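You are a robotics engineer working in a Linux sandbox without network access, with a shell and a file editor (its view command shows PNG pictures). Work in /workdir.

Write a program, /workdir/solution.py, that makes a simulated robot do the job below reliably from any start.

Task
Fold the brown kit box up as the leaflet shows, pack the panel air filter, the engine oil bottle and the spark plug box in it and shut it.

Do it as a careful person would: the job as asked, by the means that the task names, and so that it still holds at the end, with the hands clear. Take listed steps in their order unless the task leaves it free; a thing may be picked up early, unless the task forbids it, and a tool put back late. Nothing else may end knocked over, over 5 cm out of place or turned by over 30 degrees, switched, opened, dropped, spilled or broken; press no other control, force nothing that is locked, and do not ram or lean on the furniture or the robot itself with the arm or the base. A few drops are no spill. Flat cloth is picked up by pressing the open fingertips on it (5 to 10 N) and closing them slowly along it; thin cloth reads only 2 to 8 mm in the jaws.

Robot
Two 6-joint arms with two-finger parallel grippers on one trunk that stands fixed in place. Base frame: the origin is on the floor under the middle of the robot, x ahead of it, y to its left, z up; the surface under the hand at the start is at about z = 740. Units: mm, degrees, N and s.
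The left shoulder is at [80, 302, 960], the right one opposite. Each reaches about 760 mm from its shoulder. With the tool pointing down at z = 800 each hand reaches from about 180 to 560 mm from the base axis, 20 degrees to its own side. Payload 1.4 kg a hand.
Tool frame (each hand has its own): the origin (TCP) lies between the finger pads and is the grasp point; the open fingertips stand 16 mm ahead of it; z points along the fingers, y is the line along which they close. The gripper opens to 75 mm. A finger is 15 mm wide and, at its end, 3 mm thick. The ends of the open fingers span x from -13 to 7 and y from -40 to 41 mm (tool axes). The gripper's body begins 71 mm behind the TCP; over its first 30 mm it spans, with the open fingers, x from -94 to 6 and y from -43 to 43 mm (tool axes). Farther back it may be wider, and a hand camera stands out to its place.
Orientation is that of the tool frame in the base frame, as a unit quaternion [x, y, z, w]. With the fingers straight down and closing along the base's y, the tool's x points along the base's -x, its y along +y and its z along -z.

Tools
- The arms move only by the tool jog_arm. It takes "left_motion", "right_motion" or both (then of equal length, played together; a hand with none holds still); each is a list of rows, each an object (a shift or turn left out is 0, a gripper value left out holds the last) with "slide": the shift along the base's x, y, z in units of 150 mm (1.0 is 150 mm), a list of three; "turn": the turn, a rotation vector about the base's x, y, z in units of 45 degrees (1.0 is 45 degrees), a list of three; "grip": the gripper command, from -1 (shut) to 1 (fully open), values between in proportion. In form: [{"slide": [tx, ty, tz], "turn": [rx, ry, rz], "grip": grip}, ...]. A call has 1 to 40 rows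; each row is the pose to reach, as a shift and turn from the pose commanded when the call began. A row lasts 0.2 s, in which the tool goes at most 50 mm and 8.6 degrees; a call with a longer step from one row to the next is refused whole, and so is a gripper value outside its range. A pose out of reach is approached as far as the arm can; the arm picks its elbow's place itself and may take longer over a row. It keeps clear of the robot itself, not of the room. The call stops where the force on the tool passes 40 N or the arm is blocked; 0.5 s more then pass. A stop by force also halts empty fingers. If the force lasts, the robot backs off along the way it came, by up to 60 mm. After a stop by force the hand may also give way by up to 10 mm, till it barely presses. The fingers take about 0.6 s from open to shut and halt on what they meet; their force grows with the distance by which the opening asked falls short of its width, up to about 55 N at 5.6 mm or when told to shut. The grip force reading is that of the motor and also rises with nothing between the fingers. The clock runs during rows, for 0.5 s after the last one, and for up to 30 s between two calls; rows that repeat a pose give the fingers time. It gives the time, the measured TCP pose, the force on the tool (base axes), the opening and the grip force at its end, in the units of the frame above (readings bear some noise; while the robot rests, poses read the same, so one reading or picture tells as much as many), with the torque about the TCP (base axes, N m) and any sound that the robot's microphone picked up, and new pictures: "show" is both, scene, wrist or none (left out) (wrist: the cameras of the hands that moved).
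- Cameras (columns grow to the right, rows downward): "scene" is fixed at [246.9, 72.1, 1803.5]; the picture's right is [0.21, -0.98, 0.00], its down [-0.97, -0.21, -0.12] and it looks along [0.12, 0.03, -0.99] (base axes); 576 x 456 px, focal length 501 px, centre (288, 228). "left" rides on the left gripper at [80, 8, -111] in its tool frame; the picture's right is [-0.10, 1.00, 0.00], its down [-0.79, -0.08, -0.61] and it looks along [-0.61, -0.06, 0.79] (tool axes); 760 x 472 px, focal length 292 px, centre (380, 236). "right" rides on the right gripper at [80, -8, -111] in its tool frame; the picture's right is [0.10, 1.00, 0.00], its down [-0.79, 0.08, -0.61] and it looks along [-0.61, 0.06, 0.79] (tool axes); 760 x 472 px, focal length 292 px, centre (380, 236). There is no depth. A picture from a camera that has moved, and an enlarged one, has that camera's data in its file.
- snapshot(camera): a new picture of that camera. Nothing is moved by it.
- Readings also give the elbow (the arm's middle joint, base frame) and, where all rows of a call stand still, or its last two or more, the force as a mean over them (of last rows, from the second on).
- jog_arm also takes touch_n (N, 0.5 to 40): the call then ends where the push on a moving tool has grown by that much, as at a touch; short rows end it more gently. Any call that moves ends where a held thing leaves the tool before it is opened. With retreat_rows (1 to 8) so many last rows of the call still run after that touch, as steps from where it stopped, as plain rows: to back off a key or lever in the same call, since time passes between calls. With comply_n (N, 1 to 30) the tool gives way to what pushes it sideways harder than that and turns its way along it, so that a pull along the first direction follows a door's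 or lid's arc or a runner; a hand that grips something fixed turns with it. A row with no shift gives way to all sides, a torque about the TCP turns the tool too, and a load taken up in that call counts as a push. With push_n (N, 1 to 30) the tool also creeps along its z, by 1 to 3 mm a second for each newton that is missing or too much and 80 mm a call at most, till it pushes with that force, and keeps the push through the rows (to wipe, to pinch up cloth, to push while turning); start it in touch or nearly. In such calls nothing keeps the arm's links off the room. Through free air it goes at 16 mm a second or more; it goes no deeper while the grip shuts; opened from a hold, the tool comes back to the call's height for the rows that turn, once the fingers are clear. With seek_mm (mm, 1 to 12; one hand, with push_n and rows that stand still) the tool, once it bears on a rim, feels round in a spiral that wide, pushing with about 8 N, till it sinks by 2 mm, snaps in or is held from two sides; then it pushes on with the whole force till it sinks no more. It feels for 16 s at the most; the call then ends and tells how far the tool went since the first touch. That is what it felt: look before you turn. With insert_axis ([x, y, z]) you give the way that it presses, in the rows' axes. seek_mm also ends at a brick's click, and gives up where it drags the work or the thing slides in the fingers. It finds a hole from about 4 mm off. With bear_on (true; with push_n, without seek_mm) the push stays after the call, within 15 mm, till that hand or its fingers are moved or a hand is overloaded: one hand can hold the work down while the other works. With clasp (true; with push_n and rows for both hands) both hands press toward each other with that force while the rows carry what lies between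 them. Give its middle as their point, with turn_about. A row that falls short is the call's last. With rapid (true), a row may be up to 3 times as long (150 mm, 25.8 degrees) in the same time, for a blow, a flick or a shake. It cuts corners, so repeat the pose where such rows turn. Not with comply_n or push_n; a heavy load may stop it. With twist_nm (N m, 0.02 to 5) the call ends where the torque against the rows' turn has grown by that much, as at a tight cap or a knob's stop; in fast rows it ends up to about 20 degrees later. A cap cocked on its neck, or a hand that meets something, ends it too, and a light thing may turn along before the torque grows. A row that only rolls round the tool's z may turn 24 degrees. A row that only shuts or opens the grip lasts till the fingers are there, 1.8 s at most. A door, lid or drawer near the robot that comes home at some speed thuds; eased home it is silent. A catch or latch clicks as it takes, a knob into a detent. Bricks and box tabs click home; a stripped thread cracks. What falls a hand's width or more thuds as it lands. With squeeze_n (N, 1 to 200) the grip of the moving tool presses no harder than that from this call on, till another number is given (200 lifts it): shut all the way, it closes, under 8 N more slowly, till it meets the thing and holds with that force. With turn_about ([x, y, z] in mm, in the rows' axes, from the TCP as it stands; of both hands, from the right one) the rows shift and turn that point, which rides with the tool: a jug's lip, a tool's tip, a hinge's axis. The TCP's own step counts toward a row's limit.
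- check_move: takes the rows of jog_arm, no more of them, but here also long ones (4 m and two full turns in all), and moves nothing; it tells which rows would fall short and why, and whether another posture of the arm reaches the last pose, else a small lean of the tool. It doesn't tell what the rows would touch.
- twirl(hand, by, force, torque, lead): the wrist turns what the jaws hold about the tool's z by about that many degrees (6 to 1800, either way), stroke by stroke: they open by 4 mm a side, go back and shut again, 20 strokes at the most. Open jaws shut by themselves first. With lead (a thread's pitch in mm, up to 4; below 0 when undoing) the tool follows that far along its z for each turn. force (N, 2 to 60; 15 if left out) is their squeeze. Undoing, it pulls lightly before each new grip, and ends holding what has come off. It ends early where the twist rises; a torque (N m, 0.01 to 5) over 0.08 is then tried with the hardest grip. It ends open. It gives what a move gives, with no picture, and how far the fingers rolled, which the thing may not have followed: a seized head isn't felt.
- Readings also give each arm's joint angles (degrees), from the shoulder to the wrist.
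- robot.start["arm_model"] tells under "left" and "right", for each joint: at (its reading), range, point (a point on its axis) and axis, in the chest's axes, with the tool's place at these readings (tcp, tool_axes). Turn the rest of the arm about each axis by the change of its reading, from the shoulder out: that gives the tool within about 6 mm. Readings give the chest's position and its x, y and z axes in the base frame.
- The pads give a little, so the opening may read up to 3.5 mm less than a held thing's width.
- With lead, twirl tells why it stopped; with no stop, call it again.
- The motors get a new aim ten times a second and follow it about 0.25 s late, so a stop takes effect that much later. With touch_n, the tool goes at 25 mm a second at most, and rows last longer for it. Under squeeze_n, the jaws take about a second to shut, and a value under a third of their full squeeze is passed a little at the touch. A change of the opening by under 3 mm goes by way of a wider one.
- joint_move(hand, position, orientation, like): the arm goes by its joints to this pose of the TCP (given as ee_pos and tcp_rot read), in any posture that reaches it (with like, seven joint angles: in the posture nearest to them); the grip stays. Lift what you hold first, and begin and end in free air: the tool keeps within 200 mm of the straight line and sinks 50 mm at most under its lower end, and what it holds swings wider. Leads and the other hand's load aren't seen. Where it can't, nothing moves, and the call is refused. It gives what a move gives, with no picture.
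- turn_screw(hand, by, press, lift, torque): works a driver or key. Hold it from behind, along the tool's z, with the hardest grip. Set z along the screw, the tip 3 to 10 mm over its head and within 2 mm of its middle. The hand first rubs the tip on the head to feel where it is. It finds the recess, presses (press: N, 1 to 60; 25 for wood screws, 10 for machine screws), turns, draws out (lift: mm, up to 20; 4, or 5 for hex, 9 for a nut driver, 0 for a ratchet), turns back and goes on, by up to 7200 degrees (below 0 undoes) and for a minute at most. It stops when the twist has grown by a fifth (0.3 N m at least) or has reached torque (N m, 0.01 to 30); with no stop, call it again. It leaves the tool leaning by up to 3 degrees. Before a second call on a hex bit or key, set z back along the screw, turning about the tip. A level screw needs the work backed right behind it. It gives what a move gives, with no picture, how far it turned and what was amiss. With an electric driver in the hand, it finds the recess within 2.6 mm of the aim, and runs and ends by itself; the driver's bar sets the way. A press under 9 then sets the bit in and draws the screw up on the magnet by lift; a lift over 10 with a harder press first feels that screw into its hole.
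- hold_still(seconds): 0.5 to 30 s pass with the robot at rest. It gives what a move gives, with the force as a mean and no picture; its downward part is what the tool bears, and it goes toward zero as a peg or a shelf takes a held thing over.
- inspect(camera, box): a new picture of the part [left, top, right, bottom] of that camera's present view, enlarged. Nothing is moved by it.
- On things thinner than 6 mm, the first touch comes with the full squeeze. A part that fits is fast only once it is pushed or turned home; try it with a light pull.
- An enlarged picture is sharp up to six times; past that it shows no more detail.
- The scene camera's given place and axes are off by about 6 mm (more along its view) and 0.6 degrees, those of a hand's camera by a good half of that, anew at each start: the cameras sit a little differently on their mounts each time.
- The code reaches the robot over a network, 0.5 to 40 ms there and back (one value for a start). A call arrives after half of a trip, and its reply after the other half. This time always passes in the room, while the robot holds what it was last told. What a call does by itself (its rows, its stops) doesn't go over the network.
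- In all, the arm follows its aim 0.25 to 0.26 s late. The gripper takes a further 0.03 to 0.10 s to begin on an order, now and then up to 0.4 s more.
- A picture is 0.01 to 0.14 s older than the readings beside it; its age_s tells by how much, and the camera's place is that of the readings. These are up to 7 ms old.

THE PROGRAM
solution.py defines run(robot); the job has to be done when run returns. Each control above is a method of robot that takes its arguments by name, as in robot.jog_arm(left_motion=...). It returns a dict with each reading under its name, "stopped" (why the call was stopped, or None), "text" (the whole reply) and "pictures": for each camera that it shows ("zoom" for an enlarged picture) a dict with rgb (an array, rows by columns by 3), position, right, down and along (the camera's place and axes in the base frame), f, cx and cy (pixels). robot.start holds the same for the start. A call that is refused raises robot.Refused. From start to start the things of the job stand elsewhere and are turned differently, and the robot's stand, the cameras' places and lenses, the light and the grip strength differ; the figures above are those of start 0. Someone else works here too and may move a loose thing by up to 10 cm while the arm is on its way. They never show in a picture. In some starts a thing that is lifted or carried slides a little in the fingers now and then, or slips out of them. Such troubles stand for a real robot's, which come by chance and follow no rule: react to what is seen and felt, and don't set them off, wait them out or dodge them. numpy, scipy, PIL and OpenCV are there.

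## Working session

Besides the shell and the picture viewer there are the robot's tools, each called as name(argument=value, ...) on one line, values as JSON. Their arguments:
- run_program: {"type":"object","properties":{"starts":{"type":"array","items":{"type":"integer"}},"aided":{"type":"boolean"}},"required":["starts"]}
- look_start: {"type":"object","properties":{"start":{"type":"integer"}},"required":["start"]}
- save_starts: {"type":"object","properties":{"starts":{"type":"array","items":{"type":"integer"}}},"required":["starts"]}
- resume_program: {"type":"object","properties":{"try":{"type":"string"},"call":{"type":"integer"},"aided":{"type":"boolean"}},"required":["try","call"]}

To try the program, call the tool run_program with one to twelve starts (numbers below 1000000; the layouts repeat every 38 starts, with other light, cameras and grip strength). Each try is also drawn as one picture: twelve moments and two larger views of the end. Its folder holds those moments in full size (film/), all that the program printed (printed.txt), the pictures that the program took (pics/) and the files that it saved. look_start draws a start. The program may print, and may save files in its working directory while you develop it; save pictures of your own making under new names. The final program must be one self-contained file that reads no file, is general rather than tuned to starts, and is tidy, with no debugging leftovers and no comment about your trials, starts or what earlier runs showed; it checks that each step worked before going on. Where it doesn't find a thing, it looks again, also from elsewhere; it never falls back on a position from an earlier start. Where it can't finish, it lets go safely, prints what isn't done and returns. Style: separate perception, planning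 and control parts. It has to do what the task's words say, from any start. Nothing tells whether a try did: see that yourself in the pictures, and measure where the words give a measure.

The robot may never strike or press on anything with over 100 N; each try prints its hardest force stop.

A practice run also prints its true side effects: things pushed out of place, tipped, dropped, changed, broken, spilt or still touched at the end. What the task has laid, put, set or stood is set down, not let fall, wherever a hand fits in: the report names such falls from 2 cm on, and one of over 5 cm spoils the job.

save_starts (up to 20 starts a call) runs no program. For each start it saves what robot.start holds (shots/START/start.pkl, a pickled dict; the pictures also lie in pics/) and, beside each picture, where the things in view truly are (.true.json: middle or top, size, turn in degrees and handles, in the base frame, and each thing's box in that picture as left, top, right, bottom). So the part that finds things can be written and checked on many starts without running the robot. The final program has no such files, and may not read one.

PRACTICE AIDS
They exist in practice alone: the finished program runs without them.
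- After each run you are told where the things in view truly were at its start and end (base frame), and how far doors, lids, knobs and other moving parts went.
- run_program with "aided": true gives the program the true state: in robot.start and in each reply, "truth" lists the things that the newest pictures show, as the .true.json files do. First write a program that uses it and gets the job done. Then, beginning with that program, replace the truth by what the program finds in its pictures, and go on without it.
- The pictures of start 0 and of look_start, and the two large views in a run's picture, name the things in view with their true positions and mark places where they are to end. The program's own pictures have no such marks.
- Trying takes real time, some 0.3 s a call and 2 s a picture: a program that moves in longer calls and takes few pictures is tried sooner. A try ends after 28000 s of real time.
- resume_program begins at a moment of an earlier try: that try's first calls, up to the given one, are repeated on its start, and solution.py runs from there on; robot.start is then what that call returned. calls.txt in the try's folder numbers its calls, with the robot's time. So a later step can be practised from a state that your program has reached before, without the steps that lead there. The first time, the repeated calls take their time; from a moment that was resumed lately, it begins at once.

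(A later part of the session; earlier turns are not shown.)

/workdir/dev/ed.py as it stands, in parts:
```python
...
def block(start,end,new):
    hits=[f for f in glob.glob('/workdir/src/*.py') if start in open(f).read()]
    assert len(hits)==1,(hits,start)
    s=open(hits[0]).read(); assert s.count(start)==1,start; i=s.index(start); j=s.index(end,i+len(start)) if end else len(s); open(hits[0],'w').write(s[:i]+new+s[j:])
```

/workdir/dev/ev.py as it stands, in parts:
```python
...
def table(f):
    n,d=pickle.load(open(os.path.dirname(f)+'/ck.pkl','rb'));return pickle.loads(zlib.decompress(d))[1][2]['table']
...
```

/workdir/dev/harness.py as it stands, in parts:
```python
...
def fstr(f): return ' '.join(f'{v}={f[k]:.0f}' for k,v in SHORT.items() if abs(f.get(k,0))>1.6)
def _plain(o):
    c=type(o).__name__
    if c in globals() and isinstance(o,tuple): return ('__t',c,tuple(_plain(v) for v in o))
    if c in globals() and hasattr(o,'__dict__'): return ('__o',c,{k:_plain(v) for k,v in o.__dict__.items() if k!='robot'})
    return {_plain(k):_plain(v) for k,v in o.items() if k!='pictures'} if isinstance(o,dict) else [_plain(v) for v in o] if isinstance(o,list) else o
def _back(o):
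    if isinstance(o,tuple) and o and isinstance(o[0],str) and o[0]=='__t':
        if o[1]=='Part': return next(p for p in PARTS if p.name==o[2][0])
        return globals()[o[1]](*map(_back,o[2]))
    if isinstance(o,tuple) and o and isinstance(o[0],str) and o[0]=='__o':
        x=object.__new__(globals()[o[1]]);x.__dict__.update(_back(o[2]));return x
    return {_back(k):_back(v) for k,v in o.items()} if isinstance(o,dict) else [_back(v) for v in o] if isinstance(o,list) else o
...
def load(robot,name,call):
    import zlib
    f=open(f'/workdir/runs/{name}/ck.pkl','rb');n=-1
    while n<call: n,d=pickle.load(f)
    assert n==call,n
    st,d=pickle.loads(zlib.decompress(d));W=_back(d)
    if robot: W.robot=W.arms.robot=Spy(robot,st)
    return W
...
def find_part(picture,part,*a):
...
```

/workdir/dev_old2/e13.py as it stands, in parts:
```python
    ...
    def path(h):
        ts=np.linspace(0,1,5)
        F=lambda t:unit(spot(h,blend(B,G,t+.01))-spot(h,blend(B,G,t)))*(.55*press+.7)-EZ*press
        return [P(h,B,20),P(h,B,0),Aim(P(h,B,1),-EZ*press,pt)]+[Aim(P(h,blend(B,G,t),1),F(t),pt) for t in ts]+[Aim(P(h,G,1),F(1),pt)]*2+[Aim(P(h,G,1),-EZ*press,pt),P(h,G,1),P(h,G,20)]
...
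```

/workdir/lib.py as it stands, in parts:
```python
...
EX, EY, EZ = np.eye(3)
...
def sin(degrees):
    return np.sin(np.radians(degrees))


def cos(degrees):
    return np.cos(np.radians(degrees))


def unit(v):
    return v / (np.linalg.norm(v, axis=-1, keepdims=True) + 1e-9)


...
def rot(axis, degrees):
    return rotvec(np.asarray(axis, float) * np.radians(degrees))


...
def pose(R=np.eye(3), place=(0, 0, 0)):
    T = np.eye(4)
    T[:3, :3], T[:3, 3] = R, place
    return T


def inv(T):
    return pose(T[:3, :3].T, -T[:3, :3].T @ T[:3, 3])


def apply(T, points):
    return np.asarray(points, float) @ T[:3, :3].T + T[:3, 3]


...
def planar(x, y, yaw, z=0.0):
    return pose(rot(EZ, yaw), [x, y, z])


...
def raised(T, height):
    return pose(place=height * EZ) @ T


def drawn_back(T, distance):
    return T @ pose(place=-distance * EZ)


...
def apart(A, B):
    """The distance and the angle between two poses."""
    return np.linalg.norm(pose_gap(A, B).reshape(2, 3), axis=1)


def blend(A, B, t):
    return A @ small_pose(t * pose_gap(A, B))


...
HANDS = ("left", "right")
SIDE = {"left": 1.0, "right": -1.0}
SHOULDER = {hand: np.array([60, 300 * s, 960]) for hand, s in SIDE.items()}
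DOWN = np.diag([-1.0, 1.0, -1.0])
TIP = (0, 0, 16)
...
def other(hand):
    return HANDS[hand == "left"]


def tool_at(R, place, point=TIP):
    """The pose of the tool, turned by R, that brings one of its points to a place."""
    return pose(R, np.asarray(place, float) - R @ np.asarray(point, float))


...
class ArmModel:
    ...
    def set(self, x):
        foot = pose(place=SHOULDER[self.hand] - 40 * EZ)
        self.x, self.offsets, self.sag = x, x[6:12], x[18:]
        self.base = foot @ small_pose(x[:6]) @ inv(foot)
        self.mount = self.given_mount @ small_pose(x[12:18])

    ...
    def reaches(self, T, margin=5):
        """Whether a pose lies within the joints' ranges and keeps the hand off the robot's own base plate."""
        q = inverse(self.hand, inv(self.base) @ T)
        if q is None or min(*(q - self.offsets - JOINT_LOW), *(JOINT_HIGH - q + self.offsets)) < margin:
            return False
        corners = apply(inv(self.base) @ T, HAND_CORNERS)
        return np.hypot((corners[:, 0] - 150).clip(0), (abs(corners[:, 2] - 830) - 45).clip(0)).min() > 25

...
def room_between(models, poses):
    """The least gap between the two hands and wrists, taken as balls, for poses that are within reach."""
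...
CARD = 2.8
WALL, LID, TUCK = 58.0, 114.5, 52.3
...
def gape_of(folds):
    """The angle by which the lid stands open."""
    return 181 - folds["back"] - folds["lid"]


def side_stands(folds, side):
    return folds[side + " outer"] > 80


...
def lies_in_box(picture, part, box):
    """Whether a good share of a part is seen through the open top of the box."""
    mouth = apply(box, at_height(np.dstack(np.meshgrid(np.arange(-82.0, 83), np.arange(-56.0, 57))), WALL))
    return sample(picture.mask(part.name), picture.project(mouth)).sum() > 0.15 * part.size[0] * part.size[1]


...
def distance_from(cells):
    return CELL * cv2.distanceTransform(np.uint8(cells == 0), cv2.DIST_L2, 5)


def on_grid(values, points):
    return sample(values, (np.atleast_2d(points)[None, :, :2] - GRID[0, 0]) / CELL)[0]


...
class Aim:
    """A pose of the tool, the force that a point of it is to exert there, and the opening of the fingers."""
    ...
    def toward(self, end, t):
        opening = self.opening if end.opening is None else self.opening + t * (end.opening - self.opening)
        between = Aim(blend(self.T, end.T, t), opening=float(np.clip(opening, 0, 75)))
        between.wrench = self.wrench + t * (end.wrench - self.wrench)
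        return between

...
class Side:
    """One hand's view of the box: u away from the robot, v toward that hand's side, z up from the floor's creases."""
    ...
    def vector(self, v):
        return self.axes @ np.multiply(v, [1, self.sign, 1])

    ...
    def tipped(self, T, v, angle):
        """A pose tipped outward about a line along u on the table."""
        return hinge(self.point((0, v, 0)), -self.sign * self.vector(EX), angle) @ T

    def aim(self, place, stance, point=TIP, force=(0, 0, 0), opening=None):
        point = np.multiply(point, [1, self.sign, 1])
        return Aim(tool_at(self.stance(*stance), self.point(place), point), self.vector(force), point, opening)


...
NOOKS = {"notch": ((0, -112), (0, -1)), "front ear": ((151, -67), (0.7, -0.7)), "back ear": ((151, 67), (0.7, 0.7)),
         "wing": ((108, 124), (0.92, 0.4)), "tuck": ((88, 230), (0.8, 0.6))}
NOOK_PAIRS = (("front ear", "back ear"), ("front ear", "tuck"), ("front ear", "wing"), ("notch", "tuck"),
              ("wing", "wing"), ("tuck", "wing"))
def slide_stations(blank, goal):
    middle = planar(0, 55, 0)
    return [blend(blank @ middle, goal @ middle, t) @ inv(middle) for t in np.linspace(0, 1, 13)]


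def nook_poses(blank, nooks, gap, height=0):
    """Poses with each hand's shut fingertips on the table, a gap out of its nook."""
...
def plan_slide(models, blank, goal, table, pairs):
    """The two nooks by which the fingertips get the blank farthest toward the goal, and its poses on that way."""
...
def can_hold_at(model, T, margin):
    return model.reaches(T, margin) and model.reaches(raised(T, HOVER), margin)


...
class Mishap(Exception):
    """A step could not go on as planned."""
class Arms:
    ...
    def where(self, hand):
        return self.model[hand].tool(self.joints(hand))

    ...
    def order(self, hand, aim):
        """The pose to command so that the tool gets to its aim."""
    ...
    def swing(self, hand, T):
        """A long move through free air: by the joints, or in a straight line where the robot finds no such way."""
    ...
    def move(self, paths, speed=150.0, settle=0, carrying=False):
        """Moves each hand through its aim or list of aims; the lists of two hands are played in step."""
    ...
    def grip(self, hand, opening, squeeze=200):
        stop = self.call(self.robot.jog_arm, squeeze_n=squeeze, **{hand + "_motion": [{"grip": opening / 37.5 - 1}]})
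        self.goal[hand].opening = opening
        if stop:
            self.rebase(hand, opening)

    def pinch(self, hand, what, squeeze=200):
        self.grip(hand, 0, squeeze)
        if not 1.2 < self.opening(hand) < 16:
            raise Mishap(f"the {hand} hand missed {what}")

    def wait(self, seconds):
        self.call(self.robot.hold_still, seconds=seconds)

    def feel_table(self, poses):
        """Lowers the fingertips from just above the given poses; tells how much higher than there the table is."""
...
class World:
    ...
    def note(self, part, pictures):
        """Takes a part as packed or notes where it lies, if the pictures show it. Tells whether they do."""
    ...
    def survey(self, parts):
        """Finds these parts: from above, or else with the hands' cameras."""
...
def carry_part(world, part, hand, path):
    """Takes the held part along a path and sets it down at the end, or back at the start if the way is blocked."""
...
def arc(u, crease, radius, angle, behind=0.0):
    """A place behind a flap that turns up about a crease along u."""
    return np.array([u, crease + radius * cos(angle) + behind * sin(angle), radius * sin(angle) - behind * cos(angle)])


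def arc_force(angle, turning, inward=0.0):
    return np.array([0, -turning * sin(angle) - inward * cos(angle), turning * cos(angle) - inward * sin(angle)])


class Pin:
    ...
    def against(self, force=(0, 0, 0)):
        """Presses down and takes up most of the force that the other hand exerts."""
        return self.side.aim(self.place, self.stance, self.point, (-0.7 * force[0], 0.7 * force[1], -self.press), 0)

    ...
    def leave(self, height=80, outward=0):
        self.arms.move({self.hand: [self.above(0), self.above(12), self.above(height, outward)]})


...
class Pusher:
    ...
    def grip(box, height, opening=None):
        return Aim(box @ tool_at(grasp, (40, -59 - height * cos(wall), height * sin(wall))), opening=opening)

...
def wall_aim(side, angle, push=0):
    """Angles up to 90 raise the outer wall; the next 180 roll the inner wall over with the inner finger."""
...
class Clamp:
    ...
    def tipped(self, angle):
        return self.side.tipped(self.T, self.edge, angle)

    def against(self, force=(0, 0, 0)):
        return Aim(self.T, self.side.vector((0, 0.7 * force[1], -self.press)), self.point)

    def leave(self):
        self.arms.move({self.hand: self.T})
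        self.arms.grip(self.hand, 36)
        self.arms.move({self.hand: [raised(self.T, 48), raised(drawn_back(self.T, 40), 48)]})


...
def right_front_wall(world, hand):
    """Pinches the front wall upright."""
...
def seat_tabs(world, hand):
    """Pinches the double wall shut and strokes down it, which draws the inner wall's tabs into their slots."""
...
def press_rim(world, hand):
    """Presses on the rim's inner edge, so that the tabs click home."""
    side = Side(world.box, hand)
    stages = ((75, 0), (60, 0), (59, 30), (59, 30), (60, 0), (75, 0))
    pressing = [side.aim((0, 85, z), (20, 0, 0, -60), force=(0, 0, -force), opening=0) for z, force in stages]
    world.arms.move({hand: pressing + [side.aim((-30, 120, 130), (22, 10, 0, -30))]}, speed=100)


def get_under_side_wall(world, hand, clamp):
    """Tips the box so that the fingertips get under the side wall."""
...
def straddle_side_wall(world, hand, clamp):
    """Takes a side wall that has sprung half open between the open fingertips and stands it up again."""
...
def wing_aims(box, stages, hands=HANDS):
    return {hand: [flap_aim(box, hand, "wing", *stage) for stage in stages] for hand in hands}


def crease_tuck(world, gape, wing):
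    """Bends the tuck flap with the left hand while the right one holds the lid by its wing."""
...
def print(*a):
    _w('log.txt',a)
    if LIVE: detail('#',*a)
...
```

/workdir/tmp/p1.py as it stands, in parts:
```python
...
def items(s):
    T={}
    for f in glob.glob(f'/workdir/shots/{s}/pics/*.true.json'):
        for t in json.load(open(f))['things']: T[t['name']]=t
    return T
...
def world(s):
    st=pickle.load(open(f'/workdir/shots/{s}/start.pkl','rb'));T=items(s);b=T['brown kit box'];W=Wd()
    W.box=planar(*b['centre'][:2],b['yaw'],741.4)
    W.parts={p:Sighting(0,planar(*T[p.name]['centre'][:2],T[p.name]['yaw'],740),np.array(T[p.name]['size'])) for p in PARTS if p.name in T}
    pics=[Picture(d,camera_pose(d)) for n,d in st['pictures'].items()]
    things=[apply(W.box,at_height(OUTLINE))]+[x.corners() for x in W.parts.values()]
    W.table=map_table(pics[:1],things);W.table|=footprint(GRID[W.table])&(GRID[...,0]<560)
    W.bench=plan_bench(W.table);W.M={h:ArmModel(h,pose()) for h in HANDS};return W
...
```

View /workdir/tmp/a.png

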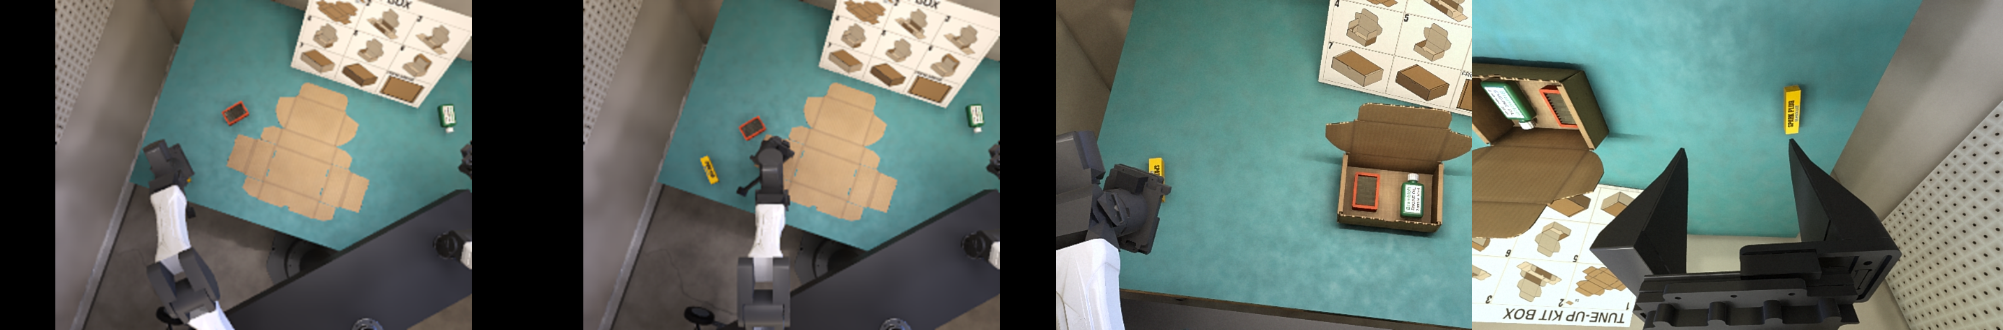

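```bash
cd /workdir; ./ed <<'E'
# out of reach tolerance
sub('''                for hand, aims in rows.items():
                    self.rebase(hand, self.goal[hand].opening)
                    aims[:0] = [self.goal[hand].toward(aim, t) for aim in aims[:1] for t in (0.25, 0.5, 0.75)]
                if carrying or "left the tool" not in stop:
                    raise Mishap(stop)
''','''                harmless = max(map(self.lag, rows)) < 8 if "out of reach" in stop else "left the tool" in stop and not carrying
                for hand, aims in rows.items():
                    self.rebase(hand, self.goal[hand].opening)
                    aims[:0] = [self.goal[hand].toward(aim, t) for aim in aims[:1] for t in (0.25, 0.5, 0.75)]
                if not harmless:
                    raise Mishap(stop)
''')
sub('''    def rebase(self, hand, opening):''','''    def lag(self, hand):
        return apart(self.where(hand), self.goal[hand].T)[0]

    def rebase(self, hand, opening):''')
sub('''        command, opening = self.order(hand, Aim(T)), self.goal[hand].opening
''','''        command, opening = self.order(hand, Aim(T)), self.goal[hand].opening
        if self.opening(hand) > opening + 1.5:
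            raise Mishap(f"the {hand} hand has caught hold of something")
''')
# slide
block('''def plan_slide(''','''PACKING_PITCH,''','''def plan_slide(models, blank, goal, table, pairs):
    """The two nooks by which the fingertips get the blank farthest toward the goal, and its poses on that way."""
    room, best, plan = distance_from(~table), 0, None
    for (first, second), mirror, hands in itertools.product(pairs, (1, -1), (HANDS, HANDS[::-1])):
        nooks = dict(zip(hands, (np.array(NOOKS[first]) * [mirror, 1], np.array(NOOKS[second]) * [-mirror, 1])))
        way, skew = [], 0
        for station in slide_stations(blank, goal):
            poses = nook_poses(station, nooks, 14)
            across = unit(poses["left"][:3, 3] - poses["right"][:3, 3])[1]
            footing = on_grid(room, [apply(T, TIP) for T in poses.values()]).min()
            within_reach = all(can_hold_at(models[hand], T, 4) for hand, T in poses.items())
            if across < 0.55 or footing < 12 or not within_reach or room_between(models, poses) < 55:
                break
            way, skew = way + [station], max(skew, 1 - across)
        score = len(way) - skew - 0.3 * (first == "notch" or second == "wing")
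        if len(way) > 1 and score > best:
            best, plan = score, (nooks, way)
    return plan


''')
sub('def nook_poses(blank, nooks, gap, height=0):','def nook_poses(blank, nooks, gap):')
sub('[*(corner + gap * way_out), height - CARD / 2]','[*(corner + gap * way_out), -CARD / 2]')
# pull
sub('''    """The hand and the path of its shut fingertips that draw a part nearer from behind, or None."""''','''    """The hand that draws a part nearer from behind, and the ends of its fingertips' way on the table, or None."""''')
block('''        start = behind + 8 + 14''','''def slot_pose''','''        start = behind + 10 + 14 * sin(pitch) / cos(pitch)
        ends = [tool_at(R, centre + heading @ [along, 0, 6 * sin(pitch)]) for along in (start, start - stroke)]
        if all(models[hand].reaches(raised(T, height), 3) for T in ends for height in (0, 35)):
            return hand, *ends
    return None


''')
block('''    hand, path = plan
''','''def park_part''','''    (hand, start, end), arms = plan, world.arms
    arms.swing(hand, drawn_back(raised(start, 25), 45))
    arms.move({hand: Aim(raised(start, 15), opening=0)})
    level = arms.feel_table({hand: start})[hand] + 3
    arms.move({hand: [raised(start, level), raised(end, level)]}, speed=70)
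    arms.move({hand: [raised(blend(end, start, 0.2), height) for height in (10, 60)]})


''')
# packed parts
block('''    def note(self, part, pictures):''','''    def survey(self''','''    def note(self, part, pictures):
        """Notes where a part lies on the table or takes it as packed, if the pictures show it. Tells whether they do."""
        sightings = [seen for seen in (find_part(picture, part) for picture in pictures)
                     if seen and (abs(apply(inv(self.box), seen.pose[:3, 3])[:2]) > (95, 62)).any()]
        if part in self.parts and any(apart(seen.pose, self.parts[part].pose)[0] < 15 for seen in sightings):
            sightings.append(self.parts[part]._replace(misfit=3))
        if sightings:
            self.parts[part] = min(sightings, key=lambda seen: seen.misfit)
        elif part in self.brought and any(lies_in_box(picture, part, self.box) for picture in pictures):
            del self.parts[part]
        else:
            return False
        return True

''')
sub('''self.parts, self.clicks = {}, dict.fromkeys(HANDS, 0)''','''self.parts, self.brought, self.clicks = {}, set(), dict.fromkeys(HANDS, 0)''')
sub('''    carry_part(world, part, hand, [T @ hold for T in way])
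''','''    world.brought.add(part)
    carry_part(world, part, hand, [T @ hold for T in way])
''')
# side wall
block('''def wall_aim(''','''class Clamp''','''def wall_aim(side, outer, bend, push=0):
    """The inner fingertip behind the inner wall, with the outer wall at an angle and a further bend at the rim."""
    angle = outer + bend
    radius = np.interp(angle, (30, 90, 150, 195, 240, 265), (43, 37, 37, 43, 39, 30))
    place = (arc(0, 93.2, WALL, outer) + arc(0, 0, 6.8, outer + bend / 2)
             + arc(0, 0, radius, angle, np.interp(angle, (150, 200), (4, 1.4))))
    opening = max(0, np.interp(angle, (110, 160), (0, 1)) * (np.interp(angle, (180, 230), (104, 95)) - place[1]))
    stance = np.interp(angle, (20, 130), (15, 34)), np.interp(angle, (20, 90, 170, 215), (58, 45, 15, 0))
    return side.aim(place, stance, (0, -opening / 2, 16), arc_force(angle, push), opening)


''')
sub('''        arms.wait(0.5)
        arms.grip(hand, 0, squeeze)
        arms.move({hand: [grip(28, 10), grip(14, 18), grip(14, 4)]}, speed=50)
''','''        arms.move({hand: grip(33)})
        arms.grip(hand, 0, squeeze)
        with contextlib.suppress(Mishap):
            arms.move({hand: [grip(28, 10), grip(14, 18), grip(14, 4)]}, speed=50)
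''')
sub('(59, 30), (59, 30)','(59, 25), (59, 25)')
block('''def get_under_side_wall''','''def straddle_side_wall''','''def get_under_side_wall(world, hand, clamp):
    """Tips the box so that the fingertips get under the flat side wall."""
    arms, side = world.arms, Side(world.box, hand)
    arms.swing(hand, side.aim((0, 250, 60), (15, 58)).T)
    arms.move({hand: side.aim((0, 240, 10), (15, 58), opening=0), clamp.hand: clamp.tipped(6)}, settle=2)
    arms.move({hand: side.aim((0, 200, 10), (15, 58))})
    arms.move({clamp.hand: [clamp.T, clamp.against()]}, speed=60)


def get_behind_side_wall(world, hand, clamp, outer, bend):
    """Brings the fingertips behind a side wall that already stands off the table."""
    side = Side(world.box, hand)
    start = wall_aim(side, outer, bend)
    world.arms.swing(hand, pose(place=side.vector((0, 60, 40))) @ start.T)
    world.arms.move({hand: Aim(pose(place=side.vector((0, 45, 0))) @ start.T, opening=0), clamp.hand: clamp.against()})


''')
block('''def fold_side_wall''','''# ======================================================================================================
# Control: the lid''','''def roll_side_wall(world, hand, clamp, stages):
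    """Pushes the side wall through stages, each an angle of the outer wall and a bend at the rim."""
    side, angles = Side(world.box, hand), np.sum(stages, axis=1)
    pushes = np.interp(angles, (15, 30, 90, 110, 180, 230), (0, 1.5, 1.5, 2.5, 3.5, 0))
    world.arms.move({hand: [wall_aim(side, *stage, push) for stage, push in zip(stages, pushes)],
                     clamp.hand: [clamp.against(force) for force in map(arc_force, angles, pushes)]}, speed=80)
    if world.arms.lag(hand) > 14:
        raise Mishap("the side wall doesn't give way")


def fold_side_wall(world, hand):
    """Raises a side wall, rolls it over the ears and locks it, while the other hand holds the box."""
    arms, folds, clicks = world.arms, world.folds, world.arms.clicks
    outer, bend = folds[hand + " outer"], folds[hand + " rim"] + folds[hand + " inner"]
    other_stands = side_stands(folds, other(hand))
    clamp = (clamp_side_wall if other_stands else clamp_back_ear)(world, other(hand))
    if bend > 70:
        straddle_side_wall(world, hand, clamp)
    else:
        if not other_stands:
            arms.move({clamp.hand: clamp.against()})
            right_front_wall(world, hand)
        if outer + bend / 2 < 15:
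            get_under_side_wall(world, hand, clamp)
        else:
            get_behind_side_wall(world, hand, clamp, max(outer - 8, 8), bend)
        roll_side_wall(world, hand, clamp, [(angle, bend) for angle in np.linspace(max(outer, 15), 90, 6)])
        roll_side_wall(world, hand, clamp, [(90, angle) for angle in np.linspace(bend + 15, 70, 4)])
        roll_side_wall(world, hand, clamp, [(90, 90), (90, 105)])
    for bends in ((120,), (135, 150), (160, 170)):
        roll_side_wall(world, hand, clamp, [(90, angle) for angle in bends])
    seat_tabs(world, hand)
    press_rim(world, hand)
    world.clicks[hand] += arms.clicks - clicks
    clamp.leave()


''')
# lid
block('''def crease_tuck''','''def on_tuck''','''def crease_tuck(world, wing):
    """Bends the tuck flap with the left hand while the right one holds the lid by its wing."""
    arms, box, tuck = world.arms, world.box, world.folds["tuck"]
    arms.swing("left", flap_aim(box, "left", "tuck", HELD_GAPE, tuck, 70).T)
    arms.move({"left": [flap_aim(box, "left", "tuck", HELD_GAPE, tuck, back, 70) for back in (70, 70, 70, 0)]})
    arms.pinch("left", "the tuck flap")
    stages = ((92, 30), (95, 60), (97, 84), (97, 84), (94, 60), (HELD_GAPE, 40))
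    arms.move({"left": [flap_aim(box, "left", "tuck", *stage) for stage in stages],
               "right": [flap_aim(box, "right", "wing", stage[0], wing) for stage in stages]})
    arms.grip("left", 40)
    arms.move({"left": flap_aim(box, "left", "tuck", *stages[-1], 82)})


''')
sub('''def flap_aim(box''','''HELD_GAPE = 90


def flap_aim(box''')
block('''    arms, box, gape = world.arms, world.box, gape_of(world.folds)
    sides =''','''    arms.move(wing_aims(box, ((66, 93)''','''    arms, box, folds = world.arms, world.box, world.folds
    sides = {hand: Side(box, hand) for hand in HANDS}

    def take_wing(hand, gape):
        wing = folds[hand + " wing"]
        arms.move(wing_aims(box, [(min(gape, HELD_GAPE), wing, 60, 70)] * 3 + [(min(gape, 94), wing)], [hand]))
        arms.pinch(hand, "the lid's wing")
        arms.move(wing_aims(box, [(HELD_GAPE, wing)], [hand]))

    def leave_wing(hand):
        arms.grip(hand, 24)
        arms.move({hand: [flap_aim(box, hand, "wing", 50, 92, 26), sides[hand].aim((-40, 135, 100), (72, 0))]})

    arms.swing("right", flap_aim(box, "right", "wing", HELD_GAPE, folds["right wing"], 60).T)
    take_wing("right", gape_of(folds))
    if folds["tuck"] < 30:
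        crease_tuck(world, folds["right wing"])
    else:
        arms.swing("left", flap_aim(box, "left", "wing", HELD_GAPE, folds["left wing"], 60).T)
    take_wing("left", HELD_GAPE)
    arms.move(wing_aims(box, ((90, 20), (89, 40), (86, 60), (78, 80), (74, 93))))
''')
E
sed -i "s/def _plain(o):/def _plain(o):\n    if isinstance(o,set): return ('__s',[p.name for p in o])/; s/def _back(o):/def _back(o):\n    if isinstance(o,tuple) and o and isinstance(o[0],str) and o[0]=='__s': return {p for p in PARTS if p.name in o[1]}/; s/    if robot: W.robot=/    W.__dict__.setdefault('brought',set())\n    if robot: W.robot=/" dev/harness.py
./mk 'USE_TRUTH=False'; timeout 500 python3 dev/fake.py 0 2>&1 | grep -v '^[0-9]' | cut -c1-100; cat tmp/q3.py; timeout 500 python3 tmp/q3.py | tail -12
```

```text
Traceback (most recent call last):
  File "/workdir/dev/fake.py", line 44, in <module>
    step.skill(W,*step.arguments);W.arms.rest();W.folds.update(step.folds)
    ~~~~~~~~~~^^^^^^^^^^^^^^^^^^^
  File "/workdir/lib.py", line 1281, in park_part
    frame, height = take_part(world, part, hand, frame, hold), carrying_height(world)
                    ~~~~~~~~~^^^^^^^^^^^^^^^^^^^^^^^^^^^^^^^^
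  File "/workdir/lib.py", line 1225, in take_part
    arms.swing(hand, raised(frame @ hold, HOVER))
    ~~~~~~~~~~^^^^^^^^^^^^^^^^^^^^^^^^^^^^^^^^^^^
  File "/workdir/lib.py", line 996, in swing
    raise Mishap(f"the {hand} hand has caught hold of something")
lib.Mishap: the right hand has caught hold of something
import sys;sys.path.insert(0,'/workdir');sys.path.insert(0,'/workdir/tmp')
from lib import *
import p1
rng=np.random.default_rng(0);out=[]
nm=lambda n:next(k[0]+k[-1] for k,v in NOOKS.items() if np.allclose(abs(np.array(v[0])),abs(n[0])) and v[0][1]==n[0][1])
for s in range(38):
  W=p1.world(s);B0=W.box
  for j in range(3):
    W.box=B0 if j==0 else pose(place=[rng.uniform(-30,80),rng.uniform(-80,80),0])@B0@planar(0,0,rng.uniform(-20,20));o='';b=xyy(W.box)
    for k in range(9):
        if not (apart(W.box,W.bench.crosswise)>(22,6)).any(): break
        pl=plan_slide(W.M,W.box,W.bench.crosswise,W.table,NOOK_PAIRS)
        if pl is None: o+=' NOSLIDE'+xyy(W.box);break
        W.box=pl[1][-1];o+=f' {len(pl[1])}'+'-'.join(nm(n) for n in pl[0].values())
    if 'NO' in o or k>3 or (j==0 and 'wg' in o): out.append(f'{s}/{j} {b}{o}')
print('\n'.join(out))
5/0 (447.0,116.0,-91.0) 10fr-wg 13nh-tk
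6/0 (499.0,-140.0,5.0) 8fr-wg 10fr-br 13nh-tk
10/0 (417.0,90.0,-85.0) 12fr-wg 13fr-tk
12/0 (327.0,-94.0,-92.0) NOSLIDE(327.0,-94.0,-92.0)
12/2 (343.8,-74.8,-72.2) 2fr-br NOSLIDE(341.3,-66.1,-81.2)
13/0 (381.0,-143.0,-4.0) 6fr-tk 2fr-br NOSLIDE(341.7,-76.7,-85.9)
16/1 (335.4,29.6,-92.4) NOSLIDE(335.4,29.6,-92.4)
17/0 (374.0,-10.0,-64.0) 4fr-br 13fr-wg
18/0 (253.0,-5.0,-81.0) 4wg-wg NOSLIDE(288.8,3.9,-105.8)
18/1 (227.5,32.1,-76.4) 5wg-wg NOSLIDE(284.2,31.4,-111.0)
23/0 (405.0,12.0,-105.0) 13fr-wg
37/0 (426.0,-120.0,-72.0) 13fr-wg
```

```bash
cd /workdir; ./ed <<'E'
block('''def nook_poses(''','''PACKING_PITCH,''','''class Finger(NamedTuple):
    """A shut hand in a nook of the blank, and the roll that keeps its camera off the robot when the nook is near."""
    hand: str
    corner: np.ndarray
    way_out: np.ndarray
    near_roll: float

    def pose(self, blank, gap=14):
        place = apply(blank, [*(self.corner + gap * self.way_out), -CARD / 2])
        reach = np.hypot(*(place - SHOULDER[self.hand])[:2])
        tilt = np.interp(reach, (420, 645), (0, 50))
        roll = np.interp(reach, (380, 480), (self.near_roll, np.copysign(90, self.near_roll)))
        return tool_at(rot(EY, -tilt) @ rot(EZ, -roll * SIDE[self.hand]) @ DOWN, place + 1.5 * sin(tilt) * EZ)

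    def follows(self, models, stations):
        """For how many of the blank's stations the nook stays within reach."""
        return len(list(itertools.takewhile(lambda T: can_hold_at(models[self.hand], T, 4), map(self.pose, stations))))


def plan_slide(models, blank, goal, table, pairs):
    """The two fingers that get the blank farthest toward the goal, and its poses on that way."""
    room, stations, best, plan = distance_from(~table), slide_stations(blank, goal), 0, None
    for (first, second), mirror, hands in itertools.product(pairs, (1, -1), (HANDS, HANDS[::-1])):
        nooks = np.array(NOOKS[first]) * [mirror, 1], np.array(NOOKS[second]) * [-mirror, 1]
        fingers = [max((Finger(hand, *nook, roll) for roll in (0, 50, -50, 80, -80)),
                       key=lambda finger: finger.follows(models, stations)) for hand, nook in zip(hands, nooks)]
        way, skew = [], 0
        for station in stations[:min(finger.follows(models, stations) for finger in fingers)]:
            poses = {finger.hand: finger.pose(station) for finger in fingers}
            across = unit(poses["left"][:3, 3] - poses["right"][:3, 3])[1]
            footing = on_grid(room, [apply(T, TIP) for T in poses.values()]).min()
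            if across < 0.55 or footing < 12 or room_between(models, poses) < 55:
                break
            way, skew = way + [station], max(skew, 1 - across)
        score = len(way) - skew - 0.3 * (first == "notch" or second == "wing")
        if len(way) > 1 and score > best:
            best, plan = score, (fingers, way)
    return plan


''')
sub('''    nooks, way = plan
    first, last = nook_poses(way[0], nooks, 14), nook_poses(way[-1], nooks, 14)
    along = [first] + [nook_poses(station, nooks, -4) for station in way]
''','''    fingers, way = plan
    first, last = ({finger.hand: finger.pose(station) for finger in fingers} for station in (way[0], way[-1]))
    along = [first] + [{finger.hand: finger.pose(station, -4) for finger in fingers} for station in way]
''')
E
sed -i "s/nm(n) for n in pl\[0\].values()/nm(n[1:])+str(n[3] or '') for n in pl[0]/; s/or (j==0 and 'wg' in o)/or (j==0 and re.search('[58]0',o))/" tmp/q3.py
./mk 'USE_TRUTH=False'; grep -n "opening" dev/fake.py; time timeout 550 python3 tmp/q3.py | tail -32
```

```text
11:        for h in HANDS: r.update({h+'_ee_pos':s.C[h][:3,3],h+'_tcp_rot':Rotation.from_matrix(s.C[h][:3,:3]).as_quat(),h+'_wrist_force':[0,0,0],h+'_ft_torque':[0,0,0],h+'_opening':max(s.op[h],getattr(s,'width',2)),h+'_grip_force':0})
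0/0 (296.0,149.0,-89.0) 2wg-wg 13fr80-tk
0/2 (267.8,199.1,-72.5) 2fr80-br NOSLIDE(273.4,184.9,-81.4)
1/0 (417.0,-51.0,91.0) 12fr80-br 13fr-tk
2/0 (366.0,91.0,28.0) 6fr50-br50 12fr-wg 13fr-tk
3/0 (272.0,66.0,-81.0) 3wg80-wg 13fr80-tk
3/2 (255.7,93.3,-75.1) NOSLIDE(255.7,93.3,-75.1)
6/0 (499.0,-140.0,5.0) 8fr-wg 10fr80-br 13nh-tk
12/0 (327.0,-94.0,-92.0) 13fr50-tk
13/0 (381.0,-143.0,-4.0) 8fr80-wg50 13fr-tk
14/0 (386.0,91.0,119.0) 13fr80-tk80
17/0 (374.0,-10.0,-64.0) 12fr80-br80 13fr-tk
18/0 (253.0,-5.0,-81.0) 4wg-wg 12fr50-tk 13fr50-tk
19/0 (384.0,-169.0,83.0) 13fr80-wg80
21/0 (500.0,77.0,169.0) 13fr80-tk
22/0 (483.0,-96.0,43.0) 7fr-br50 13fr80-tk
24/0 (434.0,23.0,121.0) 13fr80-wg
27/0 (361.0,-11.0,42.0) 7fr-br80 13fr80-tk80
29/0 (475.0,-73.0,50.0) 7fr-br50 13fr80-tk
30/0 (407.0,-93.0,-50.0) 6fr80-br 13fr-tk
32/0 (388.0,-102.0,112.0) 13fr80-wg
33/0 (459.0,-99.0,49.0) 7fr-br80 9fr80-br 13nh-tk
34/0 (484.0,0.0,66.0) 10fr80-br 13nh-tk
35/0 (424.0,38.0,178.0) 13fr80-tk
36/0 (393.0,-56.0,-39.0) 7fr80-br 13fr-tk
real	1m1.543s
user	1m1.518s
sys	0m0.232s
```

```bash
cd /workdir; ./ed <<'E'
sub('np.interp(reach, (420, 645), (0, 50))','np.interp(reach, (370, 460, 645), (0, 11, 50))')
sub('for roll in (0, 50, -50, 80, -80)','for roll in (0, 50, -50, -80)')
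E
./mk 'USE_TRUTH=False'; cat > tmp/q4.py <<'E'
import sys;sys.path.insert(0,'/workdir');sys.path.insert(0,'/workdir/tmp')
from lib import *
import p1
for s,b in ((3,(255.7,93.3,-75.1)),(0,(273,185,-81))):
  W=p1.world(s);st=slide_stations(planar(*b,741.4),W.bench.crosswise)
  for a,c in (('wing','wing'),('wing','front ear'),('wing','tuck')):
    F=[Finger('left',*(np.array(NOOKS[a])*[-1,1]),0),Finger('right',*np.array(NOOKS[c]),0)]
    print(s,a,c,[f.follows(W.M,st) for f in F],[int(room_between(W.M,{f.hand:f.pose(x) for f in F})) for x in st[:min(f.follows(W.M,st) for f in F)]])
E
python3 tmp/q4.py;  timeout 550 python3 tmp/q3.py | tail -32
```

```text
0/0 (296.0,149.0,-89.0) 2wg-wg 11fr-80-tk 13fr-tk
0/2 (267.8,199.1,-72.5) 2tk-wg NOSLIDE(273.4,184.9,-81.4)
1/0 (417.0,-51.0,91.0) 12fr50-br 13fr-tk
2/0 (366.0,91.0,28.0) 6fr50-br50 12fr-wg 13fr-tk
2/2 (355.3,149.1,29.7) NOSLIDE(355.3,149.1,29.7)
3/0 (272.0,66.0,-81.0) 3wg50-wg 11fr-80-tk 13fr-tk
3/2 (255.7,93.3,-75.1) NOSLIDE(255.7,93.3,-75.1)
6/0 (499.0,-140.0,5.0) 8fr-wg 10fr50-br 13nh-tk
12/0 (327.0,-94.0,-92.0) 13fr50-tk
13/0 (381.0,-143.0,-4.0) 8fr-80-wg50 13fr-tk
14/0 (386.0,91.0,119.0) 12fr50-wg
18/0 (253.0,-5.0,-81.0) 4wg-wg 12fr50-tk 13fr50-tk
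19/0 (384.0,-169.0,83.0) 12fr50-br 13fr-tk
22/0 (483.0,-96.0,43.0) 7fr-br50 13nh-tk
24/0 (434.0,23.0,121.0) 12fr50-wg
27/0 (361.0,-11.0,42.0) 7fr-br50 13nh-tk-80
29/0 (475.0,-73.0,50.0) 7fr-br50 13nh-tk
30/0 (407.0,-93.0,-50.0) 6fr50-br 13fr-tk
32/0 (388.0,-102.0,112.0) 10fr50-br 13nh-tk
33/0 (459.0,-99.0,49.0) 7fr-br50 9fr50-br 13nh-tk
36/0 (393.0,-56.0,-39.0) 6fr50-br 13fr-tk
```

```bash
cd /workdir; python3 tmp/q4.py | cat
```

```text
3 wing wing [12, 10] [48, 66, 84, 95, 74, 44, 19, 2, -8, -23]
3 wing front ear [12, 0] []
3 wing tuck [12, 13] [-10, 14, 36, 49, 38, 38, 49, 44, 23, 0, -25, -43]
0 wing wing [12, 13] [48, 61, 67, 55, 38, 25, 9, -2, -10, -31, -40, -21]
0 wing front ear [12, 0] []
0 wing tuck [12, 0] []
```

```bash
cd /workdir; ./ed <<'E'
sub('def plan_slide(models, blank, goal, table, pairs):','def plan_slide(models, blank, goal, table, pairs, clearance):')
sub('room_between(models, poses) < 55','room_between(models, poses) < clearance')
sub('''    arms, flat = world.arms, max(world.folds.values()) < 7
    plan = plan_slide(arms.model, world.box, world.bench.crosswise, world.table, NOOK_PAIRS if flat else NOOK_PAIRS[:1])
''','''    arms, pairs = world.arms, NOOK_PAIRS if max(world.folds.values()) < 7 else NOOK_PAIRS[:1]
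    task = arms.model, world.box, world.bench.crosswise, world.table, pairs
    plan = plan_slide(*task, clearance=55) or plan_slide(*task, clearance=35)
''')
E
./mk 'USE_TRUTH=False'; sed -i 's/pl=plan_slide(W.M,W.box,W.bench.crosswise,W.table,NOOK_PAIRS)/t=W.M,W.box,W.bench.crosswise,W.table,NOOK_PAIRS;pl=plan_slide(*t,55) or plan_slide(*t,35)/; s/ or (j==0 and re.search(.\[58\]0.,o))//' tmp/q3.py; timeout 250 python3 tmp/q3.py | cat; sed -i "s/max(s.op\[h\],getattr(s,'width',2))/max(s.op[h],getattr(s,'width',2)*(getattr(s,'pinched',{}).get(h,0)))/" dev/fake.py; grep -n "def jog_arm" -A14 dev/fake.py | cut -c1-200
```

```text
2/2 (355.3,149.1,29.7) NOSLIDE(355.3,149.1,29.7)
16:    def jog_arm(s,**k):
17-        for h in HANDS:
18-            C=P=s.C[h]
19-            for row in k.get(h+'_motion',[]):
20-                T=pose(rotvec(np.array(row.get('turn',[0,0,0]))*np.pi/4)@C[:3,:3],C[:3,3]+150*np.array(row.get('slide',[0,0,0])));g=apart(P,T);P=T
21-                assert g[0]<50 and g[1]<8.6,('step',g);s.check(h,T)
22-                if 'grip' in row: s.op[h]=(row['grip']+1)*37.5
23-            s.C[h]=P
24-        s.t+=.5+.2*len(k.get('left_motion') or k['right_motion']);return s.reply()
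25-    def joint_move(s,hand,position,orientation,like):
26-        W=Spy.W;T=pose(Rotation.from_quat(orientation).as_matrix(),position);a,b=inverse(hand,s.C[hand]),inverse(hand,T);home=apart(T,REST[hand])[0]<30
27-        folds={**W.folds,**(s.step.folds if home else {})};M=W.arms.model
28-        for t in np.linspace(0,1,9) if '-c' in sys.argv else ():
29-            o=other(hand);c=clearances({hand:(M[hand].tool(a+t*(b-a)),s.op[hand]),o:(M[o].tool(inverse(o,s.C[o])),s.op[o])},W.box,folds,near=10)
30-            c=' '.join(re.findall(hand[0]+r':[^:]*\)|ARMS.*',c))
```

```bash
cd /workdir; ./ed <<'E'
sub('''("wing", "wing"), ("tuck", "wing"))''','''("notch", "back ear"), ("wing", "wing"), ("tuck", "wing"))''')
E
sed -i "s/^    def jog_arm(s,\*\*k):/&\n        s.pinched={h:'squeeze_n' in k and traceback.extract_stack()[-5].name not in ('rest',) and 'rest' not in [f.name for f in traceback.extract_stack()] for h in HANDS}/" dev/fake.py
./mk 'USE_TRUTH=False'; timeout 250 python3 tmp/q3.py | cat; timeout 300 python3 dev/fake.py 0 2>&1 | grep -v '^[0-9]' | cut -c1-100
```

```text
2/2 (355.3,149.1,29.7) NOSLIDE(355.3,149.1,29.7)
! 43 left margin 5 plate 279 [ 16.5  45.9  97.8  21.1  94.5 105.5] check:if (m<5 or pl<20) and (n,h)
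! 44 left margin 5 plate 284 [ 16.4  44.6  97.1  20.9  94.8 105.5] check:if (m<5 or pl<20) and (n,h)
Traceback (most recent call last):
  File "/workdir/dev/fake.py", line 45, in <module>
    step.skill(W,*step.arguments);W.arms.rest();W.folds.update(step.folds)
    ~~~~~~~~~~^^^^^^^^^^^^^^^^^^^
  File "/workdir/lib.py", line 1689, in fold_side_wall
    get_under_side_wall(world, hand, clamp)
    ~~~~~~~~~~~~~~~~~~~^^^^^^^^^^^^^^^^^^^^
  File "/workdir/lib.py", line 1642, in get_under_side_wall
    arms.swing(hand, side.aim((0, 250, 60), (15, 58)).T)
    ~~~~~~~~~~^^^^^^^^^^^^^^^^^^^^^^^^^^^^^^^^^^^^^^^^^^
  File "/workdir/lib.py", line 1005, in swing
    raise Mishap(f"the {hand} hand has caught hold of something")
lib.Mishap: the right hand has caught hold of something
```

```bash
cd /workdir; sed -i "s/s.pinched={h:'squeeze_n' in k and/s.pinched={h:h+'_motion' in k and 'squeeze_n' in k and/" dev/fake.py; ./ed <<'E'
sub('''("notch", "back ear"), ("wing", "wing")''','''("wing", "wing")''')
sub('''            self.arms.rebase(hand, 75)
''','''            self.arms.rebase(hand, 0)
''')
E
cat > tmp/m1.py <<'E'
E
./mk 'USE_TRUTH=False;RESUME=("082_start37",327)'; timeout 300 python3 dev/fake.py 0 2>&1 | grep -v '^[0-9]' | cut -c1-100
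```

```text
! 43 left margin 5 plate 279 [ 16.5  45.9  97.8  21.1  94.5 105.5] check:if (m<5 or pl<20) and (n,h)
! 44 left margin 5 plate 284 [ 16.4  44.6  97.1  20.9  94.8 105.5] check:if (m<5 or pl<20) and (n,h)
dry ok 354 552 s
```

resume_program(try="082_start37", call=327, aided=true)

```text
start 37: the program ran to its end; ended at 630 s after 115 calls; force stops 0; side effects: none; picture: runs/085_start37/film.png
truly, at the start (base frame, mm): brown kit box middle [426.0, -120.0, 741.0], turned -72.0 degrees; panel air filter middle [604.0, 187.0, 750.0], turned 66.0 degrees; brown kit box inside top [429.0, -119.0, 743.0], turned -72.0 degrees; engine oil bottle middle [424.0, -390.0, 752.0], turned 33.0 degrees; spark plug box middle [412.0, 183.0, 752.0], turned -122.0 degrees; brown kit box front wall middle [342.0, -148.0, 741.0], turned to 0.0 degrees (shut 90.0, open 0.0); brown kit box right front ear middle [380.0, -257.0, 741.0], turned to -0.0 degrees (shut 90.0, open 0.0); brown kit box right outer wall middle [464.0, -236.0, 741.0], turned to -0.0 degrees (shut 90.0, open 0.0); brown kit box right wall top middle [475.0, -267.0, 741.0], turned to 0.0 degrees (shut 90.0, open 0.0); brown kit box left front ear middle [307.0, -37.0, 741.0], turned to -0.0 degrees (shut 90.0, open 0.0); brown kit box right inner wall middle [485.0, -297.0, 741.0], turned to 0.0 degrees (shut 90.0, open 0.0); brown kit box back wall middle [509.0, -92.0, 741.0], turned to -0.0 degrees (shut 90.0, open 0.0); brown kit box left outer wall middle [387.0, -4.0, 741.0], turned to -0.0 degrees (shut 90.0, open 0.0); brown kit box right back ear middle [545.0, -203.0, 741.0], turned to 0.0 degrees (shut 90.0, open 0.0); brown kit box left wall top middle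 [377.0, 27.0, 741.0], turned to 0.0 degrees (shut 90.0, open 0.0); brown kit box left back ear middle [471.0, 17.0, 741.0], turned to 0.0 degrees (shut 90.0, open 0.0)
truly, at the end (base frame, mm): brown kit box middle [415.0, -2.0, 741.0], turned -89.0 degrees; panel air filter middle [571.0, 411.0, 750.0], turned 6.0 degrees; brown kit box inside top [419.0, -2.0, 743.0], turned -89.0 degrees; engine oil bottle middle [390.0, -541.0, 752.0], turned -18.0 degrees; spark plug box middle [569.0, 302.0, 752.0], turned -180.0 degrees; brown kit box left inner wall middle [414.0, 148.0, 794.0], turned to -14.4 degrees (shut 90.0, open 0.0); brown kit box right inner wall middle [417.0, -188.0, 742.0], turned to 0.3 degrees (shut 90.0, open 0.0); brown kit box left wall top middle [414.0, 146.0, 762.0], turned to 82.5 degrees (shut 90.0, open 0.0); brown kit box right wall top middle [416.0, -157.0, 742.0], turned to 0.4 degrees (shut 90.0, open 0.0); brown kit box right front ear middle [379.0, -88.0, 772.0], turned to 100.1 degrees (shut 90.0, open 0.0); brown kit box left front ear middle [377.0, 90.0, 772.0], turned to 85.0 degrees (shut 90.0, open 0.0); brown kit box left outer wall middle [414.0, 119.0, 750.0], turned to 16.9 degrees (shut 90.0, open 0.0); brown kit box right outer wall middle [416.0, -124.0, 742.0], turned to 0.2 degrees (shut 90.0, open 0.0); brown kit box right lid wing middle [508.0, -104.0, 853.0], turned to 0.1 degrees (shut 90.0, open 0.0); brown kit box left lid wing middle [506.0, 102.0, 853.0], turned to 0.0 degrees (shut 90.0, open 0.0); brown kit box right back ear middle [457.0, -88.0, 775.0], turned to 97.1 degrees (shut 90.0, open 0.0)
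truly, parts that move: brown kit box front wall turns from 90 (shut) to 0 (open) degrees: 0 at the start, 0 to 140.4 on the way, 82.9 at the end; brown kit box right front ear turns from 90 (shut) to 0 (open) degrees: -0 at the start, -11.7 to 172 on the way, 100.1 at the end; brown kit box right outer wall turns from 90 (shut) to 0 (open) degrees: -0 at the start, -0 to 1.9 on the way, 0.2 at the end; brown kit box right wall top turns from 90 (shut) to 0 (open) degrees: 0 at the start, 0 to 0.5 on the way, 0.4 at the end; brown kit box left front ear turns from 90 (shut) to 0 (open) degrees: -0 at the start, -11.7 to 172 on the way, 85 at the end; brown kit box right inner wall turns from 90 (shut) to 0 (open) degrees: 0 at the start, 0 to 0.3 on the way, 0.3 at the end; brown kit box back wall turns from 90 (shut) to 0 (open) degrees: -0 at the start, -0.1 to 138.5 on the way, 74.1 at the end; brown kit box left outer wall turns from 90 (shut) to 0 (open) degrees: -0 at the start, -0 to 70.1 on the way, 16.9 at the end
```

```bash
cd /workdir; sed -i 's/or re.search(r.=-?\\d\\d.,e\[4\])/or re.search(r"=-?\\d\\d",re.sub(r"[LR][ti]=\\S+","",e[4]))/' lg; ./lg 085
```

```text
== 085_start37 327:roll-l {(421.6,-3.9,-90.4) F=83 B=74 LFe=85 Lo=16 Lt=83 Li=-14 | err (0.3,-0.1,-0.0) Lt=-36 Li=37 q0.96} 375:roll-l [NOTE 382 left hand out of reach row 14 (row 14: joint 4 at its end (1 is at the shoulder); short by 22.0 mm and 6.0 degree] [left hand out of reach] {(422.1,-2.7,-89.4) F=83 B=74 LFe=85 Lo=16 Lt=83 Li=-14 | err (-0.6,-0.3,0.1) Lt=-26 Li=28 q0.95} 397:roll-l [same] [NOTE 406 left hand out of reach row 3 (row 3: joint 5 at its end (1 is at the shoulder); short by 14.0 mm and 1.0 degrees)] {(419.1,-1.6,-89.4) F=83 B=74 LFe=85 Lo=17 Lt=82 Li=-14 | err (0.4,0.0,-0.0) Lt=-45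 Li=53 q0.94} 419:roll-l [same] {(419.1,-1.5,-89.7) F=83 B=74 LFe=85 Lo=17 Lt=82 Li=-14 | err (0.3,-0.5,0.2) Lt=-35 Li=37 q0.93} 441:roll-l [EXC run:2040 work:1891 Mishap('could not roll the left side wall over')] [end call 441 clock 625 real 246]
```

```bash
cd /workdir; ./sd 085_start37 338 352 r;  ./dt 085_start37 380 382
```

```text
338 right_front_wall l[-58 93 103]F[0 0 2]o39.5 
339 get_behind SW l[0 209 118]F[-2 -1 0]o39.5 Lt=65
340 get_behind l[2 193 80]F[2 0 0]o0.0 Lo=34
341 roll l[-4 74 86]F[3 -2 0]o20.6 Lo=70 Lt=93 Li=-19
342 roll l[-4 79 68]F[2 -1 -2]o50.0 Lo=48 Lt=116 Li=-14
343 roll l[-3 87 45]F[5 -3 -3]o56.1 LFe=93 Lo=26 Lt=132 Li=-9
344 roll l[-3 89 39]F[2 -3 -3]o48.3 LFe=101 Lo=24 Lt=136 LBe=105
345 roll l[0 92 27]F[4 -4 -5]o29.6 LFe=95 Lo=11 Lt=148 LBe=98 Li=-2 y=-3
346 roll l[1 92 29]F[-2 1 0]o16.0 LFe=89 Lo=3 Lt=150 y=-5
347 seat_tabs l[4 88 31]F[-1 1 -2]o1.9 Ro=0 LFe=91 Lo=16 Lt=83 Li=-14 y=-1
348 seat_tabs l[3 88 34]F[0 1 3]o1.9 z=743
349 seat_tabs l[2 88 33]F[-3 2 2]o2.1 
350 seat_tabs l[3 88 20]F[5 -2 -18]o2.1 x=423 z=741
351 seat_tabs l[-6 92 12]F[2 0 -5]o20.2 
352 seat_tabs l[-1 90 33]F[0 -1 4]o20.2 
380 clamp_back_ear r[28 83 19]F[1 1 -1]o2.1 
# NOTE 382 left hand out of reach, approached as far as the arm can row 14 (row 14: joint 4 at its end (1 is at the shoulder); short by 22.0 mm and 6.0 degree
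382 straddle_side_wall l[-68 221 51]F[0 -3 -1]o0.0 r[28 84 19]F[1 0 0]o2.1 
# Trying to roll the left side wall over: left hand out of reach, approached as far as the arm can
```

```bash
cd /workdir; ./ed <<'E'
block('''def wall_aim(''','''    opening = max(0, np.interp(angle, (110, 160)''','''def wall_aim(side, angle, push=0):
    """Angles up to 90 raise the outer wall; the next 180 roll the inner wall over with the inner finger."""
    radius = np.interp(angle, (30, 90, 150, 195, 240, 265), (43, 37, 37, 43, 39, 30))
    outer, rim, behind = min(angle, 90), angle - max(angle - 90, 0) / 2, np.interp(angle, (150, 200), (4, 1.4))
    place = arc(0, 93.2, WALL, outer) + arc(0, 0, 6.8, rim) + arc(0, 0, radius, angle, behind)
''')
block('''def get_behind_side_wall''','''def straddle_side_wall''','')
block('''def roll_side_wall''','''    seat_tabs(world, hand)
    press_rim''','''def roll_side_wall(world, hand, clamp, *sweeps):
    """Pushes the side wall through these series of angles, and checks after each that it has followed."""
    side = Side(world.box, hand)
    for angles in sweeps:
        pushes = np.interp(angles, (15, 30, 90, 110, 180, 230), (0, 1.5, 1.5, 2.5, 3.5, 0))
        world.arms.move({hand: [wall_aim(side, angle, push) for angle, push in zip(angles, pushes)],
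                         clamp.hand: [clamp.against(force) for force in map(arc_force, angles, pushes)]}, speed=80)
        if world.arms.lag(hand) > 14:
            raise Mishap("the side wall doesn't give way")


def fold_side_wall(world, hand):
    """Raises a side wall, rolls it over the ears and locks it, while the other hand holds the box."""
    arms, clicks, other_stands = world.arms, world.arms.clicks, side_stands(world.folds, other(hand))
    clamp = (clamp_side_wall if other_stands else clamp_back_ear)(world, other(hand))
    if world.folds[hand + " rim"] + world.folds[hand + " inner"] > 25:
        straddle_side_wall(world, hand, clamp)
    else:
        if not other_stands:
            arms.move({clamp.hand: clamp.against()})
            right_front_wall(world, hand)
        get_under_side_wall(world, hand, clamp)
        roll_side_wall(world, hand, clamp, range(15, 106, 15), (122, 135), (150, 165), (180, 195))
    roll_side_wall(world, hand, clamp, (210,), (225, 240), (250, 260))
''')
E
./mk 'USE_TRUTH=False;RESUME=("082_start37",327)'
```

```text
(no output)
```

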